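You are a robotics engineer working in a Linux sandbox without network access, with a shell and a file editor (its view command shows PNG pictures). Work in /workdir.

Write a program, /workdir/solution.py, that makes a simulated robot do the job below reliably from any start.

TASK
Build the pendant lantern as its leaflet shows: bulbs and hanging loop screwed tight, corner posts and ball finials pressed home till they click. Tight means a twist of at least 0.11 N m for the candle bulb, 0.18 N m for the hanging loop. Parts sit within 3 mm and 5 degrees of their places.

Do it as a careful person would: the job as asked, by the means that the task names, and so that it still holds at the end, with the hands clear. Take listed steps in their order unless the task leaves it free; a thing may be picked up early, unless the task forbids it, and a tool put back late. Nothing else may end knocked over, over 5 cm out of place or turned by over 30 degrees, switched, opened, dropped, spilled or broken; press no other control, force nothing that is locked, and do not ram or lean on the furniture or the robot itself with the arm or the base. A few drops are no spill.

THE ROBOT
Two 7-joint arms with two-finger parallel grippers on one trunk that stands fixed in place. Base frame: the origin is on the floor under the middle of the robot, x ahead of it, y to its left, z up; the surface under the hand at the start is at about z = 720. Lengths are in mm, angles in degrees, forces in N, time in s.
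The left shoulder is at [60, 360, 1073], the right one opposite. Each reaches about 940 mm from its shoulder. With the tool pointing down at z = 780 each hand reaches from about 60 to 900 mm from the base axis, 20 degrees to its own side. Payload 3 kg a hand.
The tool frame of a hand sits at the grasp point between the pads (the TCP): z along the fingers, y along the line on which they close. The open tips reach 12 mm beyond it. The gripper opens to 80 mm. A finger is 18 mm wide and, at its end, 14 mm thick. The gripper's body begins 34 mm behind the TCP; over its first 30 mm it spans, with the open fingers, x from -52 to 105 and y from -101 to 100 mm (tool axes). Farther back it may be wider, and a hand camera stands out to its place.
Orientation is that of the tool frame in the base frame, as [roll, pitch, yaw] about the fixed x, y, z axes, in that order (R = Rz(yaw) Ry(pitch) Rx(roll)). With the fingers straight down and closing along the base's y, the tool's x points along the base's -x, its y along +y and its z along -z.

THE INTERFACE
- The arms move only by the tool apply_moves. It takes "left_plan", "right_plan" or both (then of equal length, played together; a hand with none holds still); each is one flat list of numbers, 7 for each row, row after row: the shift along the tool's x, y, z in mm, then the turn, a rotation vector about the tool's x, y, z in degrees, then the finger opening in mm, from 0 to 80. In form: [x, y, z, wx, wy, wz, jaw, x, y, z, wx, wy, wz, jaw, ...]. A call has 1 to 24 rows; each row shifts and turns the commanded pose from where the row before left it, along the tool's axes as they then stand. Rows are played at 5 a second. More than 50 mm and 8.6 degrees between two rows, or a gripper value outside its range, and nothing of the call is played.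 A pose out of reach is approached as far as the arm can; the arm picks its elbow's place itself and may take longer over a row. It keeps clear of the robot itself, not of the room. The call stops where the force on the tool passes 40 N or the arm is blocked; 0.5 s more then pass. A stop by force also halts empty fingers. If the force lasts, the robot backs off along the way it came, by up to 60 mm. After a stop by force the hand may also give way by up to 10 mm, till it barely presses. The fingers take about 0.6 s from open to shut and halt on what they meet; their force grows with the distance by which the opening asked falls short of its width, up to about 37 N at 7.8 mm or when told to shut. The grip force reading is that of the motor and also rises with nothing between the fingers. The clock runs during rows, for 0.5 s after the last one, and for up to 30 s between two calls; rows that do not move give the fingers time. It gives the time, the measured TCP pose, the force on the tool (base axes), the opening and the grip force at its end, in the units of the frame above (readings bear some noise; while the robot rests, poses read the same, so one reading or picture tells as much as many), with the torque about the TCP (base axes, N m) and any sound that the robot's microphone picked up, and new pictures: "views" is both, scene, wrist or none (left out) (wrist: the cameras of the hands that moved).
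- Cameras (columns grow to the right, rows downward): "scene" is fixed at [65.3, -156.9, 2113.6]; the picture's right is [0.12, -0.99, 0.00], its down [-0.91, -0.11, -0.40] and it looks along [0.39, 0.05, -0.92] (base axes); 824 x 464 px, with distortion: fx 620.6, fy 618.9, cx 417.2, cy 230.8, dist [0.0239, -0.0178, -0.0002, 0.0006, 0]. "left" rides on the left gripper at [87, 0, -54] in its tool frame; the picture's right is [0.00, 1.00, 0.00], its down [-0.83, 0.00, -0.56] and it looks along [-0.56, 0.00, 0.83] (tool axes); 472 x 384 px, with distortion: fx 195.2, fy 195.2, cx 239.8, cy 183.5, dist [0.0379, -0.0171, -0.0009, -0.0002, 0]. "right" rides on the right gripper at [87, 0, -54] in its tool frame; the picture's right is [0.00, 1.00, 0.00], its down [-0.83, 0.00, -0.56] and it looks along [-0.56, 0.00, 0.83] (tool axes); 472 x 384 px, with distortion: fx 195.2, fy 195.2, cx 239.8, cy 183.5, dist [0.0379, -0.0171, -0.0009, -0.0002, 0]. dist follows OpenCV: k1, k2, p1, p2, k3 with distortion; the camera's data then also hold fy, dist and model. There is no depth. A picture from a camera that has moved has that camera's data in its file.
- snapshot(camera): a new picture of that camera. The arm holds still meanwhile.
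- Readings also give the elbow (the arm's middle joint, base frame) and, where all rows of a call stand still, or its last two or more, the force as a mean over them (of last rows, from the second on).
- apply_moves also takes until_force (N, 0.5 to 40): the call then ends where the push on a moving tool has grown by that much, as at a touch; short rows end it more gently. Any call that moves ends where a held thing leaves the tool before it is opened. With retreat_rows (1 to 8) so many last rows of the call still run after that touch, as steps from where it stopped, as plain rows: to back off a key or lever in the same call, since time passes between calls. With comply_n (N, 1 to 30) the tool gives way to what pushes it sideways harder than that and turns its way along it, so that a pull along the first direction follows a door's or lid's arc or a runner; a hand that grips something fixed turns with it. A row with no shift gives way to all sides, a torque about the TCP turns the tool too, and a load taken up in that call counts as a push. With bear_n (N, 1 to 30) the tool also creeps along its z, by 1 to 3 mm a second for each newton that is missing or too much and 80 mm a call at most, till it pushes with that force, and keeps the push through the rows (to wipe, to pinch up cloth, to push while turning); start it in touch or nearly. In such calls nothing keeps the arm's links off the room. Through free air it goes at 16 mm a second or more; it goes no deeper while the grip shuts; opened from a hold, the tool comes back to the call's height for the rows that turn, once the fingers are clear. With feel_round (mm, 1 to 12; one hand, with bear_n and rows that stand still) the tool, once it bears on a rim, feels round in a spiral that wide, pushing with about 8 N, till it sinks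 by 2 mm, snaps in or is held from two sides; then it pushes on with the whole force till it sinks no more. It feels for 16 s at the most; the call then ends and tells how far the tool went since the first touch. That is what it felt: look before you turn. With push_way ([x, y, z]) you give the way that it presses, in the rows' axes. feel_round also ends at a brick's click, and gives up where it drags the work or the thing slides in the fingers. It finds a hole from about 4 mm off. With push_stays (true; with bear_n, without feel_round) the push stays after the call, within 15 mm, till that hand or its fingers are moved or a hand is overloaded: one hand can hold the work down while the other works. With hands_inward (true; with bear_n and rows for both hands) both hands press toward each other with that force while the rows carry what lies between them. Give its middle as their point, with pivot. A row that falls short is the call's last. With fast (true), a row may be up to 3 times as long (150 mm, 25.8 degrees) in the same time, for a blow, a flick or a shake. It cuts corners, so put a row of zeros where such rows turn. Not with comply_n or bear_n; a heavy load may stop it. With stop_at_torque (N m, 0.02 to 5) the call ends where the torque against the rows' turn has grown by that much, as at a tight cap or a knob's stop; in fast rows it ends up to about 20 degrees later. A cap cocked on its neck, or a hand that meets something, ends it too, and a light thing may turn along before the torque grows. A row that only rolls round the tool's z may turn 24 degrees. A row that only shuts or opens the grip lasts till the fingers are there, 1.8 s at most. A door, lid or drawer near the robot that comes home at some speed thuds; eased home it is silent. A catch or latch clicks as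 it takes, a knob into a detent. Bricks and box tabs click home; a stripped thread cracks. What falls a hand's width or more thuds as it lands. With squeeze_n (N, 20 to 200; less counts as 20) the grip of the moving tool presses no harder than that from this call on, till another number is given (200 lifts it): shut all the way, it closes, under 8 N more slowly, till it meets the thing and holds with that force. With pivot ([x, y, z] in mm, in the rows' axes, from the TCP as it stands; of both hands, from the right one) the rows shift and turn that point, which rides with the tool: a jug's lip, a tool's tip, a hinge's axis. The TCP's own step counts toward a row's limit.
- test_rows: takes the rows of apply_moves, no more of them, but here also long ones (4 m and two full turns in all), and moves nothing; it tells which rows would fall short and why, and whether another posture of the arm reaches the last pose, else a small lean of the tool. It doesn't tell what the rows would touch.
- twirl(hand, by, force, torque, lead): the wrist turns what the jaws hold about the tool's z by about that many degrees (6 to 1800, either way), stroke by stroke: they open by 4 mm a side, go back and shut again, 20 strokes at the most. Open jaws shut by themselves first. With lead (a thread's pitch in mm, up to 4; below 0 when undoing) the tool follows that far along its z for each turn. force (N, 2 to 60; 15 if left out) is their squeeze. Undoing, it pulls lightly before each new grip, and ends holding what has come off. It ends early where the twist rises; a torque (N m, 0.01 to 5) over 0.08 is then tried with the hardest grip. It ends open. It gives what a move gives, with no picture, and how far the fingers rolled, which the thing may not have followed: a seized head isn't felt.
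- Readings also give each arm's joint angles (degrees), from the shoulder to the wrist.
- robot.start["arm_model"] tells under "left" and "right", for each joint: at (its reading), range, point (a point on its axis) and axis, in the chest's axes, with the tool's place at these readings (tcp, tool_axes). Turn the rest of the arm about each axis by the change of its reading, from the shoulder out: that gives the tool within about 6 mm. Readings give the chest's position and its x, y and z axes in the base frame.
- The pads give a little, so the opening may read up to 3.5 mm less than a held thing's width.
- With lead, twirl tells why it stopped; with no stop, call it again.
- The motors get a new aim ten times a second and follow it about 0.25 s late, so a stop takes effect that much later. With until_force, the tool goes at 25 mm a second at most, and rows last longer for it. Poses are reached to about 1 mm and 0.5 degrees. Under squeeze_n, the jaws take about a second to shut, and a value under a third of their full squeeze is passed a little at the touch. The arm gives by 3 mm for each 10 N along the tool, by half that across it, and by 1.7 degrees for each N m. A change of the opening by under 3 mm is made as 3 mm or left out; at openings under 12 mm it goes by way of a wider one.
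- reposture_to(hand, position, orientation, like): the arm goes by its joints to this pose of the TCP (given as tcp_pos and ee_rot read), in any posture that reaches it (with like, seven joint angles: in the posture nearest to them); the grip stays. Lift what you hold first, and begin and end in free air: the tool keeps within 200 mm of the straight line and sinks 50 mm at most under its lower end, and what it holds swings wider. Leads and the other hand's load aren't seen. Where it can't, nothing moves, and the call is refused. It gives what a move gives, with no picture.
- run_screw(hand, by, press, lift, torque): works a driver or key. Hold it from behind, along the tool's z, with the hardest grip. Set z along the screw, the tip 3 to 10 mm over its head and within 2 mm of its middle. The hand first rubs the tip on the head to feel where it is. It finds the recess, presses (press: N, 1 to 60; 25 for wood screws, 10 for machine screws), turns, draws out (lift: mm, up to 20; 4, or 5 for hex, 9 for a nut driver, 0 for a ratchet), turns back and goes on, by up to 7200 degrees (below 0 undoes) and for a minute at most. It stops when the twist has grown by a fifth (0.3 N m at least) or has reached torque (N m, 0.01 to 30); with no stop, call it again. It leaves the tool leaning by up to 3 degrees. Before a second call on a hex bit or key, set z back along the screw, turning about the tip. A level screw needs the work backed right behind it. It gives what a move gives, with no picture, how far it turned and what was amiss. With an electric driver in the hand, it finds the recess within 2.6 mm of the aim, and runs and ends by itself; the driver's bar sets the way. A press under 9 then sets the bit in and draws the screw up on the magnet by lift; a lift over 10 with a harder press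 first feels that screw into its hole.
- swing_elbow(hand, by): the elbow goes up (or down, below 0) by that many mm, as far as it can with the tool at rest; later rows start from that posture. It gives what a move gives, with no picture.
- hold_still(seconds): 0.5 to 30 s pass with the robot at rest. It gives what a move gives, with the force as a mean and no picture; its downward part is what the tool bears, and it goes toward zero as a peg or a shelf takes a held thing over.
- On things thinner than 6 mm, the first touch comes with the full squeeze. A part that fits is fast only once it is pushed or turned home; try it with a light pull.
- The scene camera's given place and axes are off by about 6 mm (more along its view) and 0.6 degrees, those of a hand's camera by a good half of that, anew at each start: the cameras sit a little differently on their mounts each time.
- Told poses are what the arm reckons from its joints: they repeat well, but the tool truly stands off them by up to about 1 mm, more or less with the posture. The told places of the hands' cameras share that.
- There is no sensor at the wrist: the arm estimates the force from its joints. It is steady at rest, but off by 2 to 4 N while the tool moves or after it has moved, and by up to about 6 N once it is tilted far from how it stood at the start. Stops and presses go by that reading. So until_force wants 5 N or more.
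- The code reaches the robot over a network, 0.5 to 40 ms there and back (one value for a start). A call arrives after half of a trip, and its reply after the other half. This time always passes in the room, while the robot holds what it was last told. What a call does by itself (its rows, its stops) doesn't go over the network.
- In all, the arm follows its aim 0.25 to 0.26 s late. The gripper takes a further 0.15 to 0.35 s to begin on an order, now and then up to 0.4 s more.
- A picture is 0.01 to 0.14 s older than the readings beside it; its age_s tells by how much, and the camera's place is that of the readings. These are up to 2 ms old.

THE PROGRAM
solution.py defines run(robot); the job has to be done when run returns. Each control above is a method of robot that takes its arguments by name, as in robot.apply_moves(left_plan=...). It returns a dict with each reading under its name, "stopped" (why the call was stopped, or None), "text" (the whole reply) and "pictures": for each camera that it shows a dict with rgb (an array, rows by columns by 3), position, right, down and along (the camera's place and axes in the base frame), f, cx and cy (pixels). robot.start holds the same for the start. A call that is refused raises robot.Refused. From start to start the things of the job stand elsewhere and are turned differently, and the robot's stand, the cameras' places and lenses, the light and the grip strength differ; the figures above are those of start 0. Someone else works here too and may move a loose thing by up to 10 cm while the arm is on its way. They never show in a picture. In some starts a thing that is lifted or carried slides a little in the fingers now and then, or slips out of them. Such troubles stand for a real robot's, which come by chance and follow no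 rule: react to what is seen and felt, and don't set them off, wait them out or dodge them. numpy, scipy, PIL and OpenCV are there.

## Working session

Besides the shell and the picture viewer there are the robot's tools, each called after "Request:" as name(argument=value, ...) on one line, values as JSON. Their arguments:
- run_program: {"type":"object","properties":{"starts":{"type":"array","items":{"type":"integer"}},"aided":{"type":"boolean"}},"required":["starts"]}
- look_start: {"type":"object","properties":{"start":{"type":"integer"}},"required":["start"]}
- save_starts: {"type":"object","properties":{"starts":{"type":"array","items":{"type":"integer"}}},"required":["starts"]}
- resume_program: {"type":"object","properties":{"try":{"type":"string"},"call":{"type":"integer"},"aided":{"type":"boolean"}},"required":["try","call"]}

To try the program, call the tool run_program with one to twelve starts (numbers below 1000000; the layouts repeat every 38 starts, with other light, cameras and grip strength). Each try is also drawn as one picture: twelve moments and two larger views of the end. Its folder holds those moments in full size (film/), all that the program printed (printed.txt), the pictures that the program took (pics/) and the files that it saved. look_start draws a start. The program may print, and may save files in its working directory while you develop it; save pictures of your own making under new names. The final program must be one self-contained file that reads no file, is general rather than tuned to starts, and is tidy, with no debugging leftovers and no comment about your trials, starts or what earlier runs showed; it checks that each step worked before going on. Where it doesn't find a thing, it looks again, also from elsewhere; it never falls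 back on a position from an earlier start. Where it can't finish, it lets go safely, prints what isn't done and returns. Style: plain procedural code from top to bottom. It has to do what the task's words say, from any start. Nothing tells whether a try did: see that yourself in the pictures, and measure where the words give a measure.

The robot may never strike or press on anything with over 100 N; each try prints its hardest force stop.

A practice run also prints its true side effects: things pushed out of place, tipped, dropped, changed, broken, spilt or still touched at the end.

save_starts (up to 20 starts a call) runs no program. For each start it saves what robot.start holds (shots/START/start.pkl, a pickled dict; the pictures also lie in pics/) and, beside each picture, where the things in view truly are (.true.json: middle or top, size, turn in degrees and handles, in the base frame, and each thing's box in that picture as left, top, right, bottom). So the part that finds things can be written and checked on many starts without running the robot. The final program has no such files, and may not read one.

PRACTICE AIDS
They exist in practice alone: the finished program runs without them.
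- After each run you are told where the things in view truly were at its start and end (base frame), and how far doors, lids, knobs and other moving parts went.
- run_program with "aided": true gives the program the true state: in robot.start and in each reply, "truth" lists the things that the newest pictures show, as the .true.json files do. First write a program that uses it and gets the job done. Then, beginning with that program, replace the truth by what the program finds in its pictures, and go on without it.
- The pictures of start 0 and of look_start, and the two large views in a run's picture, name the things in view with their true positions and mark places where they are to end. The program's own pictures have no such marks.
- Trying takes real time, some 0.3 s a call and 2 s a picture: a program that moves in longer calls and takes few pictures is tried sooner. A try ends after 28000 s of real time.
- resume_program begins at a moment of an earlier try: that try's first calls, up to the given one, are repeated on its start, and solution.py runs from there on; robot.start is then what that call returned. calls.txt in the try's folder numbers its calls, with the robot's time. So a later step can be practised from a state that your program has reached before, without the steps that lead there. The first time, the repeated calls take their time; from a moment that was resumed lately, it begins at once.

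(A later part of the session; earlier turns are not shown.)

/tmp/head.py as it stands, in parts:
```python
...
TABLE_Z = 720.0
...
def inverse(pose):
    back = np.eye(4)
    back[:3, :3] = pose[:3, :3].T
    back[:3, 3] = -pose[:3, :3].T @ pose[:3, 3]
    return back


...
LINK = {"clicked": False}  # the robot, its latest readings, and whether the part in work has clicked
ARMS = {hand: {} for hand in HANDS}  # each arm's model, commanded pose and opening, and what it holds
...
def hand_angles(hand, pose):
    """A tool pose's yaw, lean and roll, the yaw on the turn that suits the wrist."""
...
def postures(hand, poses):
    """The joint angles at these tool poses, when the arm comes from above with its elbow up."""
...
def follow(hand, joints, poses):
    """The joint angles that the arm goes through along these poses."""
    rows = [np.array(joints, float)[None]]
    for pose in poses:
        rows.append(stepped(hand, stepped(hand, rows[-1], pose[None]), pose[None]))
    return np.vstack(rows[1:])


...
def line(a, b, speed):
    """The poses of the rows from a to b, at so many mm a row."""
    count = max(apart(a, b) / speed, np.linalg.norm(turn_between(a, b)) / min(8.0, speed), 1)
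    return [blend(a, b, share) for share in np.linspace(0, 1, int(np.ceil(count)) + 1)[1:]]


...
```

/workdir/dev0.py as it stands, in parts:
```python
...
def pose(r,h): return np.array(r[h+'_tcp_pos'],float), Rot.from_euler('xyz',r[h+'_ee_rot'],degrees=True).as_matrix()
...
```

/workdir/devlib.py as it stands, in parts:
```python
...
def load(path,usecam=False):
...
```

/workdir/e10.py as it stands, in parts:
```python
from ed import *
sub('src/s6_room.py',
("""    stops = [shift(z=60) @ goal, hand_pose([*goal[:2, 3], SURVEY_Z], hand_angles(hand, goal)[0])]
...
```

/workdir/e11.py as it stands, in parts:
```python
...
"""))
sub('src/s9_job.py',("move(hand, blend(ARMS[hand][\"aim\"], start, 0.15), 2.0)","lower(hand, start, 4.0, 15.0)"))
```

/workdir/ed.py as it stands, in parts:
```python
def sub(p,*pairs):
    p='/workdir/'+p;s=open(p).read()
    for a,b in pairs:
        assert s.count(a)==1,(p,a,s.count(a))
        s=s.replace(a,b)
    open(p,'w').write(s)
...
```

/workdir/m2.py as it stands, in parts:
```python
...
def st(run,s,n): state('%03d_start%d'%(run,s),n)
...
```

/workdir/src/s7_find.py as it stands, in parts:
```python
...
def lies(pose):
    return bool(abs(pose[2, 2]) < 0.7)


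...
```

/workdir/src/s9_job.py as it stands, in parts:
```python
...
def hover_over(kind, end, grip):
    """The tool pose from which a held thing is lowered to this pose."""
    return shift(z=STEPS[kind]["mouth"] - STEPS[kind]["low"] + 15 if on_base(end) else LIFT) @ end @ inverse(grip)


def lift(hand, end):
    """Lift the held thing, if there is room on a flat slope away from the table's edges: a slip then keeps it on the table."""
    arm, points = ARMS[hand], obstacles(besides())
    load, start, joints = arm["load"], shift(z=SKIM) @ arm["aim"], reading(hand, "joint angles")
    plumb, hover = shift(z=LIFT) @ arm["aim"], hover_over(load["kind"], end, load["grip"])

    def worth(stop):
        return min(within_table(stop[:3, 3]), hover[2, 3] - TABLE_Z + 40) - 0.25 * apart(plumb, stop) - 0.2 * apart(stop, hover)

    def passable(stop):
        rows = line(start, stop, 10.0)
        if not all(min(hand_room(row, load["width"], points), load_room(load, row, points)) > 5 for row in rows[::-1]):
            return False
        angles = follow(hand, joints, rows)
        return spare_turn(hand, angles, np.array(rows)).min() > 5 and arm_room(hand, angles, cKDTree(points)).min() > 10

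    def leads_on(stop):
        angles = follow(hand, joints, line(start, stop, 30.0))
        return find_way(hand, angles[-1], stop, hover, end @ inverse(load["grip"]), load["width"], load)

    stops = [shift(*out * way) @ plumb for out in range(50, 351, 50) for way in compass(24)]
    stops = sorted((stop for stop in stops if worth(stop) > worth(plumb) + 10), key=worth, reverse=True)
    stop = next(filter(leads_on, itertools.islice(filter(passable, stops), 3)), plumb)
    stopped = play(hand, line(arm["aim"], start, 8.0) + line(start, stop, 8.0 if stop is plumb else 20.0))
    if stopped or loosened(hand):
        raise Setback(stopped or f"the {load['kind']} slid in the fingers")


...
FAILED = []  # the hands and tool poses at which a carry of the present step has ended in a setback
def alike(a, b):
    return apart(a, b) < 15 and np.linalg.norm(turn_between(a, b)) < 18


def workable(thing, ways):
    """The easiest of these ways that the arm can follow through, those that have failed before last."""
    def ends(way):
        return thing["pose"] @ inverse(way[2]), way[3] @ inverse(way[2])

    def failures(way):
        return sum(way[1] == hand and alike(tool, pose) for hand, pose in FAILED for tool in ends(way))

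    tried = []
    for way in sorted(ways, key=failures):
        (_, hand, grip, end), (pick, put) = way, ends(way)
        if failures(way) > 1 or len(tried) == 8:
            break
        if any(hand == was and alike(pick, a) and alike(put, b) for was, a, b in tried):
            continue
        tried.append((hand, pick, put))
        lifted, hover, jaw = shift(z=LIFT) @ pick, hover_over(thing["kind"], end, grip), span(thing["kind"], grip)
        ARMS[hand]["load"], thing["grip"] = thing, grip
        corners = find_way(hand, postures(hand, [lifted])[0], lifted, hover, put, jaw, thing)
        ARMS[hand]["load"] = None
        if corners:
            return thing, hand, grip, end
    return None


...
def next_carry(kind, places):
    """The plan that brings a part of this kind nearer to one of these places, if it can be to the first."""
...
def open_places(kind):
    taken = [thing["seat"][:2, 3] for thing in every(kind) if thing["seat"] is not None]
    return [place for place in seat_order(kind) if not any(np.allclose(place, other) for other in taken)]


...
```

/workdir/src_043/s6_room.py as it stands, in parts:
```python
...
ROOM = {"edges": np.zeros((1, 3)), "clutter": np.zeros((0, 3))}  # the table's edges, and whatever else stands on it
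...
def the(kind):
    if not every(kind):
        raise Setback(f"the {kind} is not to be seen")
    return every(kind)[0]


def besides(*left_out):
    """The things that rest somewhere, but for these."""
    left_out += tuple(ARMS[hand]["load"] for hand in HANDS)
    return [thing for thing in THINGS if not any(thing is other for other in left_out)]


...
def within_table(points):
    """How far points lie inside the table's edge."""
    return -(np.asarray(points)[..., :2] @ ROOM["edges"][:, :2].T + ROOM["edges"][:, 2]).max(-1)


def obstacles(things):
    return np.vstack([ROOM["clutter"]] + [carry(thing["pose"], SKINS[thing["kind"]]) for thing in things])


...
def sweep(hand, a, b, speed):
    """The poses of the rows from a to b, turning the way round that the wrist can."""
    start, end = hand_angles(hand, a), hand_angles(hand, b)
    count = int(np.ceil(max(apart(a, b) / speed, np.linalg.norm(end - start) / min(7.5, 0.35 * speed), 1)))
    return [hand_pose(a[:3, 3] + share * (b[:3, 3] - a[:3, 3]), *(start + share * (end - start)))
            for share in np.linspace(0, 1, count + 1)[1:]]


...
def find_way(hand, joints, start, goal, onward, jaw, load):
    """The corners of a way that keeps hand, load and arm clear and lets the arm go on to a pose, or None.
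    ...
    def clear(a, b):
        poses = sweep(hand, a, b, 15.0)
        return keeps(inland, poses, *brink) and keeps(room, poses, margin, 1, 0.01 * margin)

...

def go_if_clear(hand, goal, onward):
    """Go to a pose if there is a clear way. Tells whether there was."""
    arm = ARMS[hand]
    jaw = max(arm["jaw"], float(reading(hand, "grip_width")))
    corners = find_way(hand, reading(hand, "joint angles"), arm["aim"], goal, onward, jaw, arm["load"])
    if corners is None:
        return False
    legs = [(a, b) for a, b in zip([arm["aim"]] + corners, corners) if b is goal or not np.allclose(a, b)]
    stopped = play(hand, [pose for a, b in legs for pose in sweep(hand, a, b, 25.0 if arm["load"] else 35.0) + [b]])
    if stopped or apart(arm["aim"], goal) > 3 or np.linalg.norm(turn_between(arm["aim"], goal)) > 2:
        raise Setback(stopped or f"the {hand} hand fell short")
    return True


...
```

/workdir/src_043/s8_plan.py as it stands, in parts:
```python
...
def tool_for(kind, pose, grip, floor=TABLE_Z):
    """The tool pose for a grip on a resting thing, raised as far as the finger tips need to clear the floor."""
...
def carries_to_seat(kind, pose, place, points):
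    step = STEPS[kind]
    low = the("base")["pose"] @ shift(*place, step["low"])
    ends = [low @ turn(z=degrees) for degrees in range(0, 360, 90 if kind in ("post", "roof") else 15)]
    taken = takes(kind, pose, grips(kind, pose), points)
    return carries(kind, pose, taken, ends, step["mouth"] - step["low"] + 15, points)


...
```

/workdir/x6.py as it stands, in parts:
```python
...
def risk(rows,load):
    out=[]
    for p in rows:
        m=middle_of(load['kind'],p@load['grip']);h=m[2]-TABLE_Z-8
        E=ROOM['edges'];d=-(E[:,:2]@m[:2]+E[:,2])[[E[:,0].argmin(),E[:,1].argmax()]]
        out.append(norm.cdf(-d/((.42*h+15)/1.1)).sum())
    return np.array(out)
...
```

```bash
cd /workdir; cat > x7.py <<'EOF'
exec(open("x6.py").read().split("tot=[]")[0])
np.set_printoptions(precision=0,suppress=True,linewidth=250)
for s,n in ((52,693),(54,834),(83,741),(55,708),(57,748),(81,790)):
    st(38,s,n);FAILED.clear()
    thing,hand,grip,end=next_carry('finial',open_places('finial'))
    pick=tool_for('finial',thing['pose'],grip);q=postures(hand,[pick])[0]
    ARMS[hand].update(aim=pick,load=thing);thing.update(grip=inverse(pick)@thing['pose'],width=17.);LINK['readings']={hand+'_joint angles':q,hand+'_grip_width':17.}
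    got=[];play=lambda h,p,**k:got.extend(p)
    lift(hand,end)
    hover=hover_over('finial',end,thing['grip'])
    c=find_way(hand,follow(hand,q,got)[-1],got[-1],hover,hover,17,thing)
    print(s,n,hand,'base',the('base')['pose'][:2,3],'%.0f'%within_table(the('base')['pose'][:3,3]),ROOM['edges'].round(1).tolist())
    for p in [pick,got[-1]]+c: print('    ',p[:3,3],hand_angles(hand,p),'in %d'%within_table(p[:3,3]),'risk %.0f'%(100*risk([p],thing)[0]))
EOF
python3 x7.py; cat falls.py | head -40; cat slips.py
```

```text
52 693 left base [ 662. -136.] 222 [[-0.0, -1.0, -850.0], [1.0, -0.0, -1130.0], [-1.0, 0.0, 440.0], [-0.0, 1.0, -360.0]]
     [560.  10. 737.] [90. 34.  0.] in 120 risk 0
     [705.  49. 782.] [90. 34.  0.] in 264 risk 0
     [705.  49. 882.] [90. 34.  0.] in 264 risk 0
     [396. 108. 917.] [-36.  -0.   0.] in -43 risk 69
     [ 556. -183.  953.] [-161.  120.   -0.] in 116 risk 11
     [ 587. -216.  953.] [-161.  120.   -0.] in 146 risk 6
54 834 right base [684.  66.] 244 [[-0.0, -1.0, -850.0], [1.0, -0.0, -1130.0], [-1.0, 0.0, 440.0], [-0.0, 1.0, -500.0]]
     [489.  80. 734.] [121.   4.   0.] in 49 risk 0
     [489.  80. 779.] [121.   4.   0.] in 49 risk 6
     [489.  80. 829.] [121.   4.   0.] in 49 risk 16
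     [ 404. -119.  891.] [14. -0.  0.] in -35 risk 68
     [752. -16. 953.] [-94.  90.   0.] in 311 risk 0
     [752. -16. 953.] [-94.  90.   0.] in 311 risk 0
83 741 right base [681. -83.] 241 [[-0.0, -1.0, -850.0], [1.0, -0.0, -1130.0], [-1.0, 0.0, 440.0], [-0.0, 1.0, -400.0]]
     [559.  81. 736.] [192.  19.  -0.] in 119 risk 0
     [559.  81. 781.] [192.  19.  -0.] in 119 risk 0
     [559.  81. 781.] [192.  19.  -0.] in 119 risk 0
     [ 394. -105.  867.] [192.  -0.   0.] in -46 risk 78
     [ 394. -105.  867.] [163.  -0.   0.] in -46 risk 77
     [603.  -5. 953.] [163. 105.   0.] in 163 risk 4
     [603.  -5. 953.] [163. 105.   0.] in 163 risk 4
55 708 left base [743.  14.] 303 [[-0.0, -1.0, -850.0], [1.0, -0.0, -1130.0], [-1.0, 0.0, 440.0], [-0.0, 1.0, -450.0]]
     [541. 407. 734.] [111.   4.   0.] in 42 risk 0
     [541. 307. 779.] [111.   4.   0.] in 100 risk 0
     [541. 307. 978.] [111.   4.   0.] in 100 risk 26
     [541. 307. 978.] [-167.   90.   -0.] in 100 risk 26
     [663. -58. 978.] [-167.   90.   -0.] in 222 risk 2
     [663. -58. 953.] [-167.   90.   -0.] in 222 risk 1
57 748 left base [ 564. -121.] 224 [[-0.0, -1.0, -850.0], [1.0, -0.0, -1030.0], [-1.0, 0.0, 340.0], [-0.0, 1.0, -360.0]]
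     [365. -83. 737.] [-97.  41.  -0.] in 25 risk 4
     [ 390. -126.  782.] [-97.  41.  -0.] in 50 risk 5
     [ 346. -118.  832.] [-97.  41.  -0.] in 6 risk 45
     [354.  60. 892.] [-89.  -0.   0.] in 13 risk 43
     [622. -29. 953.] [-80. -45.  -0.] in 281 risk 0
     [622. -29. 953.] [-80. -45.  -0.] in 281 risk 0
81 790 left base [626. -10.] 236 [[-0.0, -1.0, -850.0], [1.0, -0.0, -1080.0], [-1.0, 0.0, 390.0], [-0.0, 1.0, -450.0]]
     [435. -71. 736.] [-92.  16.  -0.] in 44 risk 0
     [435. -71. 781.] [-92.  16.  -0.] in 44 risk 7
     [ 427. -181.  931.] [-92.  16.  -0.] in 37 risk 34
     [458. -34. 942.] [-94.  -0.   0.] in 67 risk 23
     [543.  58. 953.] [-96. -70.  -0.] in 153 risk 6
     [543.  58. 953.] [-96. -70.  -0.] in 153 risk 6
import re,glob,sys,pickle,os
import numpy as np
out=[]
for d in sorted(glob.glob('runs/0*')):
    if not os.path.exists(d+'/trace.txt'): continue
    L=open(d+'/trace.txt').read().split('\n');last=None
    for i,l in enumerate(L):
        m=re.match(r'#(\d+) t(\d+) (\w) \S+ +(\{.*?\})? *\[([^\]]*)\] \[([^\]]*)\].* w ([\d.]+) ([\d.]+)',l)
        if l.startswith('PLAN'): hand=l.split()[2][0];kind=l.split()[1];p0=np.array(l.split('[')[1].split(']')[0].split(),float)
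        if l.startswith('CHECKPOINT'): before=int(l.split()[1])
        if m and 'left the tool' in l: last=m
        if l.startswith('SETBACK') and 'slipped' in l and last:
            p=np.array(last[5].split(),float)
            after=next((int(x.split()[1]) for x in L[i:] if x.startswith('CHECKPOINT') and 'surveyed' in x),None)
            try: A,B=[[t['pose'][:3,3] for t in pickle.load(open(f'{d}/state_{n}.pkl','rb'))['THINGS'] if t['kind']==kind] for n in (before,after)]
            except Exception as e: continue
            A=[a for a in A if np.linalg.norm(a-p0)>12];new=[b for b in B if all(np.linalg.norm(a-b)>15 for a in A)]
            out.append((kind,p[2]-720,'%s at %s -> %s  dist %s'%(d[5:],p[:2].round(),new[0].round() if new else None,np.linalg.norm((new[0]-p)[:2]).round() if new else 'LOST')));last=None
for o in sorted(out):
    if o[0]!='post':print(o[0],'h%d'%o[1],o[2])
print(pickle.load(open(f'{d}/state_{after}.pkl','rb'))['ROOM']['edges'] if 0 else '')
import re,glob,sys
import numpy as np
for d in sorted(sum((glob.glob('runs/%03d_*'%int(r)) for r in sys.argv[1:]),[])):
    L=open(d+'/trace.txt').read().split('\n');last=None;t0=None;out=[];base=None
    for l in L:
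        m=re.match(r'#(\d+) t(\d+) \w \S+ +(\{.*?\})? *\[([^\]]*)\].* w ([\d.]+) ([\d.]+)',l)
        if l.startswith('PLAN'): t0=None;plan=l;goal=np.array(l.split(' to [')[1].split(']')[0].split(),float)
        if m:
            last=m
            if t0 is None and m[3] and 'squeeze' in m[3] and float(m[6])>15: t0=int(m[2]);p0=np.array(m[4].split(),float)
        if l.startswith('SETBACK') and 'slipped' in l:
            p=np.array(last[4].split(),float)
            out.append('%s #%s +%ds h%d d%d g%d'%(l.split()[2],last[1],int(last[2])-t0,p[2]-720,np.linalg.norm((p-p0)[:2]),np.linalg.norm((p-goal)[:2])))
    if out: print(d[5:],'; '.join(out))
```

```bash
cd /workdir; for r in 029 030 032 036 038 039 043; do for d in runs/${r}_*; do [ -f $d/printed.txt ] && { s=$(grep -h "slipped out" $d/printed.txt | awk '{print $3}' | tr '\n' ' '); [ -n "$s" ] && echo -n "${d#runs/}: $s| "; }; done; echo "n=$(ls -d runs/${r}_* | wc -l)"; done; python3 falls.py 2>/dev/null | grep finial
```

```text
n=8
030_start10: post | 030_start11: cup | 030_start15: finial finial | 030_start18: post post | 030_start19: post | 030_start8: post | 030_start9: post | n=12
032_start18: finial collar loop | 032_start19: post finial finial | 032_start8: finial loop | 032_start9: post | n=9
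036_start38: post finial | 036_start40: cup finial | 036_start45: loop loop loop | 036_start47: loop post | 036_start50: cup finial | n=12
038_start54: cup finial | 038_start81: roof | 038_start83: finial finial | 038_start85: collar | n=12
039_start24: post finial | 039_start26: post finial | 039_start30: collar | 039_start31: post | n=12
043_start1007: finial | 043_start2015: finial finial finial finial | 043_start36: sleeve roof finial loop | n=12
finial h49 033_start0 at [832.  99.] -> [845. 106. 728.]  dist 15.0
finial h59 032_start18 at [575.  32.] -> [520. -12. 728.]  dist 70.0
finial h59 030_start15 at [437. -71.] -> [437. -64. 728.]  dist 8.0
finial h60 042_start19 at [ 448. -242.] -> [ 456. -277.  720.]  dist 36.0
finial h60 032_start8 at [434. 196.] -> [440. 129. 728.]  dist 68.0
finial h99 038_start83 at [548. 128.] -> [523. 155. 728.]  dist 37.0
finial h118 038_start83 at [562. 143.] -> [525. 117. 728.]  dist 46.0
finial h135 033_start19 at [617.  90.] -> [607.  71. 728.]  dist 22.0
finial h164 032_start19 at [416.  91.] -> [483.  22. 728.]  dist 96.0
finial h165 036_start50 at [438.  10.] -> [448. -73. 728.]  dist 83.0
finial h196 030_start15 at [511. -13.] -> [617. -31. 728.]  dist 107.0
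finial h220 036_start38 at [488.  58.] -> [586. 123. 720.]  dist 117.0
finial h257 032_start19 at [ 388. -179.] -> [ 479. -221.  728.]  dist 100.0
finial h257 038_start54 at [537. -52.] -> [627. -79. 728.]  dist 94.0
finial h258 036_start40 at [537. 207.] -> [365. 247. 728.]  dist 176.0
finial h259 033_start2 at [581. 123.] -> [552. 149. 728.]  dist 39.0
```

```bash
cd /workdir; cat > x7.py <<'EOF'
exec(open("x6.py").read().split("tot=[]")[0])
np.set_printoptions(precision=0,suppress=True,linewidth=250)
for s,n in ((52,693),(54,834),(83,741),(55,708),(57,748),(81,790)):
    st(38,s,n);FAILED.clear()
    thing,hand,grip,end=next_carry('finial',open_places('finial'))
    place=(inverse(the('base')['pose'])@end)[:2,3]
    ways=carries_to_seat('finial',thing['pose'],place,obstacles(besides(thing)))
    print(s,n,len(ways),'lies',lies(thing['pose']));tried=[]
    for cost,hand,grip,end in ways:
        pick,put=thing['pose']@inverse(grip),end@inverse(grip)
        if any(hand == was and alike(pick, a) and alike(put, b) for was, a, b in tried): continue
        tried.append((hand,pick,put))
        if len(tried)>8: break
        q=postures(hand,[pick])[0]
        ARMS[hand].update(aim=pick,load=thing);thing.update(grip=grip,width=17.);LINK['readings']={hand+'_joint angles':q,hand+'_grip_width':17.}
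        got=[];play=lambda h,p,**k:got.extend(p)
        lift(hand,end)
        hover=hover_over('finial',end,thing['grip'])
        c=find_way(hand,follow(hand,q,got)[-1],got[-1],hover,hover,17,thing)
        r=None
        if c:
            rows=got+[got[-1]]*5+[p for a,b in zip([got[-1]]+c,c) if not np.allclose(a,b) for p in sweep(hand,a,b,25)]
            r=round(100*risk(rows,thing).mean(),1)
        print('   %.1f'%cost,hand,hand_angles(hand,pick),hand_angles(hand,put),r)
        ARMS[hand]['load']=None
EOF
time python3 x7.py
```

```text
52 693 6 lies True
   12.4 left [90. 34.  0.] [-161.  120.   -0.] 19.2
   16.4 right [90. 34.  0.] [-116.  120.   -0.] 4.7
   19.4 right [90. 34.  0.] [-86. 120.  -0.] 7.0
   25.9 left [-90.  -4.  -0.] [ 34. -90.   0.] 2.9
54 834 8 lies True
   8.1 right [121.   4.   0.] [-94.  90.   0.] 21.5
   9.0 right [121.  19.   0.] [-79. 105.   0.] 38.8
   11.3 right [-59.  -4.  -0.] [ 86. -90.  -0.] 37.0
   17.8 right [121.  34.   0.] [-94. 120.   0.] 19.0
83 741 20 lies True
   9.1 right [192.  19.  -0.] [163. 105.   0.] 25.5
   9.2 right [192.  19.  -0.] [133. 105.   0.] 30.1
   10.9 left [-168.   19.   -0.] [-182.  105.    0.] 3.7
   11.2 left [-168.   19.   -0.] [ 88. 105.   0.] 5.9
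   12.2 right [192.  19.  -0.] [103. 105.   0.] 2.4
   13.4 left [ 12. -24.   0.] [ -92. -110.   -0.] 1.3
   14.4 right [192.  34.  -0.] [148. 120.   0.] 20.4
   15.1 right [192.  34.  -0.] [118. 120.   0.] 1.8
55 708 13 lies True
   8.2 left [111.   4.   0.] [-167.   90.   -0.] 16.7
   8.5 left [111.  19.   0.] [-152.  105.   -0.] 6.1
   8.6 left [111.   4.   0.] [-137.   90.   -0.] 6.1
   9.2 left [111.  19.   0.] [-182.  105.   -0.] 6.8
   10.1 left [111.  34.   0.] [-167.  120.   -0.] 4.7
   10.5 left [111.  34.   0.] [-137.  120.   -0.] 3.3
57 748 39 lies True
   9.8 left [-97.  41.  -0.] [-80. -45.  -0.] 17.8
   9.9 left [-97.  31.  -0.] [-95. -55.  -0.] 22.1
   10.4 left [-97.  41.  -0.] [-110.  -45.   -0.] 17.9
   10.5 left [-97.  31.  -0.] [-125.  -55.   -0.] 22.1
   11.0 left [-97.  41.  -0.] [-140.  -45.   -0.] 18.0
   11.3 left [-97.  16.  -0.] [-110.  -70.   -0.] 26.0
   11.4 left [-97.  16.  -0.] [-80. -70.  -0.] 26.0
   12.8 left [-97.  16.  -0.] [-140.  -70.   -0.] 26.0
81 790 68 lies True
   9.7 left [-92.  16.  -0.] [-96. -70.  -0.] 15.2
   10.0 left [-92.  31.  -0.] [-81. -55.  -0.] 13.2
   10.1 left [-92.  16.  -0.] [-66. -70.  -0.] 14.1
   10.1 left [-92.  31.  -0.] [-111.  -55.   -0.] 13.4
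   10.3 right [ 88. -11.   0.] [144.  75.   0.] 8.5
   10.5 right [ 88. -11.   0.] [114.  75.   0.] 14.8
   10.6 left [-92.  41.  -0.] [-96. -45.  -0.] 6.9
   10.6 right [ 88. -11.   0.] [174.  75.   0.] 8.4
real	5m35.941s
user	5m35.021s
sys	0m0.122s
```

```bash
cd /workdir; cp -r src src_048; python3 - <<'EOF'
from ed import *
sub('src/s6_room.py',('''def go_if_clear(hand, goal, onward):''','''def exposure(hand, start, corners):
    """The rough chance that a load which slips on this way ends on the floor; infinite where there is no way."""
    if corners is None:
        return np.inf
    places = np.array([pose[:3, 3] for a, b in zip([start] + corners, corners) for pose in sweep(hand, a, b, 30.0)])
    return np.clip(0.5 - 0.75 * within_table(places) / (places[:, 2] - TABLE_Z + 30), 0, 1).mean()


def go_if_clear(hand, goal, onward):'''))
sub('src/s9_job.py',('''    def leads_on(stop):
        angles = follow(hand, joints, line(start, stop, 30.0))
        return find_way(hand, angles[-1], stop, hover, end @ inverse(load["grip"]), load["width"], load)
''','''    def risk(stop):
        angles = follow(hand, joints, line(start, stop, 30.0))
        corners = find_way(hand, angles[-1], stop, hover, end @ inverse(load["grip"]), load["width"], load)
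        return exposure(hand, start, corners and [stop] + corners)
'''),('''    stop = next(filter(leads_on, itertools.islice(filter(passable, stops), 3)), plumb)
''','''    stop = min([plumb, *itertools.islice(filter(passable, stops), 3)], key=risk)
'''),('''    """The easiest of these ways that the arm can follow through, those that have failed before last."""''',
'''    """The easiest and safest of these ways that the arm can follow through, those that have failed before last."""'''),
('''    tried = []
    for way in sorted(ways, key=failures):
        (_, hand, grip, end), (pick, put) = way, ends(way)
        if failures(way) > 1 or len(tried) == 8:
            break
''','''    tried, least, plan = [], (1, np.inf), None
    for way in sorted(ways, key=failures):
        (cost, hand, grip, end), (pick, put) = way, ends(way)
        if (failures(way), cost + 1) > least or len(tried) == 8:
            break
'''),('''        if corners:
            return thing, hand, grip, end
    return None
''','''        rank = failures(way), cost + 40 * exposure(hand, lifted, corners)
        if corners and rank < least:
            least, plan = rank, (thing, hand, grip, end)
    return plan
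'''))
EOF
./mk.sh -; python3 lint.py | grep -v "unused local"; (time python3 x6.py 0 > o1.txt) 2>&1 | grep real & (python3 x6.py 1 > o2.txt); wait; cat o1.txt o2.txt
```

```text
undefined restore STATE
unused {'core', 'time', 'skin'}
Still running in the background as job /tmp/bash_jobs.1000/3615b6090421 (pid 14422).
```

```bash
cd /workdir; cat /tmp/bash_jobs.1000/3615b6090421/rc; cat o1.txt o2.txt; ps aux | grep x6 | head
```

```text
agent    14561  0.0  0.0   4320  2688 ?        S    10:01   0:00 grep x6cat: /tmp/bash_jobs.1000/3615b6090421/rc: No such file or directory
```

```bash
cd /workdir; cat o1.txt o2.txt
```

```text
52 618 in 70->169 goal 299 risk 6.9 (50) -> 1.2 (50) 20.8s | 52 659 in 131->276 goal 290 risk 2.8 (42) -> 0.3 (48) 16.5s | 52 693 in 120->163 goal 154 risk 7.8 (73) -> 6.4 (69) 18.8s | 52 745 in 92->92 goal 200 risk 0.2 (22) -> 0.2 (23) 0.5s | 54 834 in 49->74 goal 312 risk 17.5 (69) -> 14.6 (69) 9.4s | 54 881 in 95->295 goal 320 risk 3.7 (34) -> 0.0 (47) 15.5s | 54 914 in 71->185 goal 166 risk 7.8 (69) -> 3.8 (78) 13.7s | 54 947 in 93->268 goal 175 risk 10.2 (66) -> 3.6 (80) 41.8s | 56 559 in 45->187 goal 271 risk 11.4 (67) -> 1.1 (65) 15.8s | 56 595 in 31->106 goal 132 risk 17.0 (54) -> 8.5 (51) 12.5s | 56 634 in 133->220 goal 232 risk 2.0 (38) -> 1.1 (38) 10.8s | 56 668 in 119->119 goal 169 risk 0.0 (17) -> 0.0 (18) 0.1s | 79 731 in 64->64 goal 281 risk 9.5 (48) -> 9.3 (49) 4.1s | 79 768 in 147->277 goal 284 risk 5.8 (53) -> 0.3 (62) 17.0s | 79 803 in 80->213 goal 136 risk 7.4 (37) -> 2.9 (48) 8.1s | 79 841 in 47->240 goal 138 risk 10.8 (41) -> 1.9 (48) 19.1s | 83 633 in 66->196 goal 311 risk 9.0 (40) -> 1.4 (46) 14.2s | 83 670 in 146->275 goal 315 risk 1.8 (32) -> 0.1 (36) 16.4s | 83 707 in 109->239 goal 164 risk 6.2 (53) -> 1.9 (44) 11.9s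 | 83 741 in 119->119 goal 170 risk 2.5 (30) -> 2.4 (31) 4.0s | 85 679 in 37->133 goal 318 risk 12.0 (64) -> 2.8 (64) 19.6s | 85 717 in 93->287 goal 290 risk 5.1 (46) -> 0.4 (56) 19.3s | 85 751 in 191->239 goal 175 risk 5.7 (70) -> 2.8 (68) 9.4s | 85 789 in 85->85 goal 80 risk 0.1 (14) -> 0.1 (15) 0.0s | 
 [ 6.8  47.04  2.81 50.12] 376.6694381421046 166.470162642307
53 612 in 47->147 goal 301 risk 5.5 (60) -> 1.9 (67) 17.1s | 53 646 in 125->270 goal 156 risk 5.3 (34) -> 1.5 (39) 9.3s | 53 684 in 108->108 goal 295 risk 6.6 (82) -> 6.6 (83) 3.1s | 53 723 in 137->274 goal 149 risk 4.1 (69) -> 1.4 (73) 4.8s | 55 635 in 30->160 goal 315 risk 16.5 (49) -> 2.4 (68) 14.2s | 55 673 in 84->109 goal 311 risk 6.6 (40) -> 3.5 (46) 7.4s | 55 708 in 42->90 goal 228 risk 11.2 (87) -> 7.0 (87) 30.3s | 55 741 in 181->181 goal 232 risk 1.5 (42) -> 1.5 (43) 6.2s | 57 675 in 76->268 goal 307 risk 6.4 (53) -> 0.2 (56) 27.1s | 57 710 in 48->48 goal 164 risk 5.8 (26) -> 5.6 (27) 5.3s | 57 748 in 25->50 goal 283 risk 22.5 (36) -> 17.8 (34) 6.3s | 57 780 in 306->306 goal 260 risk 0.0 (26) -> 0.0 (27) 0.2s | 81 689 in 31->175 goal 318 risk 16.4 (46) -> 1.6 (55) 17.8s | 81 724 in 98->227 goal 297 risk 6.3 (44) -> 0.6 (51) 24.0s | 81 757 in 132->219 goal 174 risk 4.1 (55) -> 2.5 (55) 12.3s | 81 790 in 44->44 goal 152 risk 8.7 (39) -> 8.5 (40) 2.7s | 84 567 in 98->240 goal 298 risk 4.2 (44) -> 0.6 (44) 13.8s | 84 605 in 92->244 goal 308 risk 4.5 (32) -> 0.5 (40) 15.3s | 84 649 in 93->216 goal 153 risk 10.3 (67) -> 5.4 (73) 20.5s | 84 700 in 93->288 goal 153 risk 8.7 (35) -> 2.4 (51) 9.3s | 86 582 in 77->152 goal 308 risk 8.2 (42) -> 2.1 (50) 16.0s | 86 617 in 6->103 goal 308 risk 17.0 (28) -> 2.3 (39) 1.7s | 86 655 in 6->6 goal 162 risk 14.2 (79) -> 14.5 (80) 28.3s | 86 689 in 51->151 goal 161 risk 19.6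 (45) -> 4.3 (52) 20.8s | 
 [ 8.93 48.33  3.94 53.33] 437.3810385444505 222.15993388945208
```

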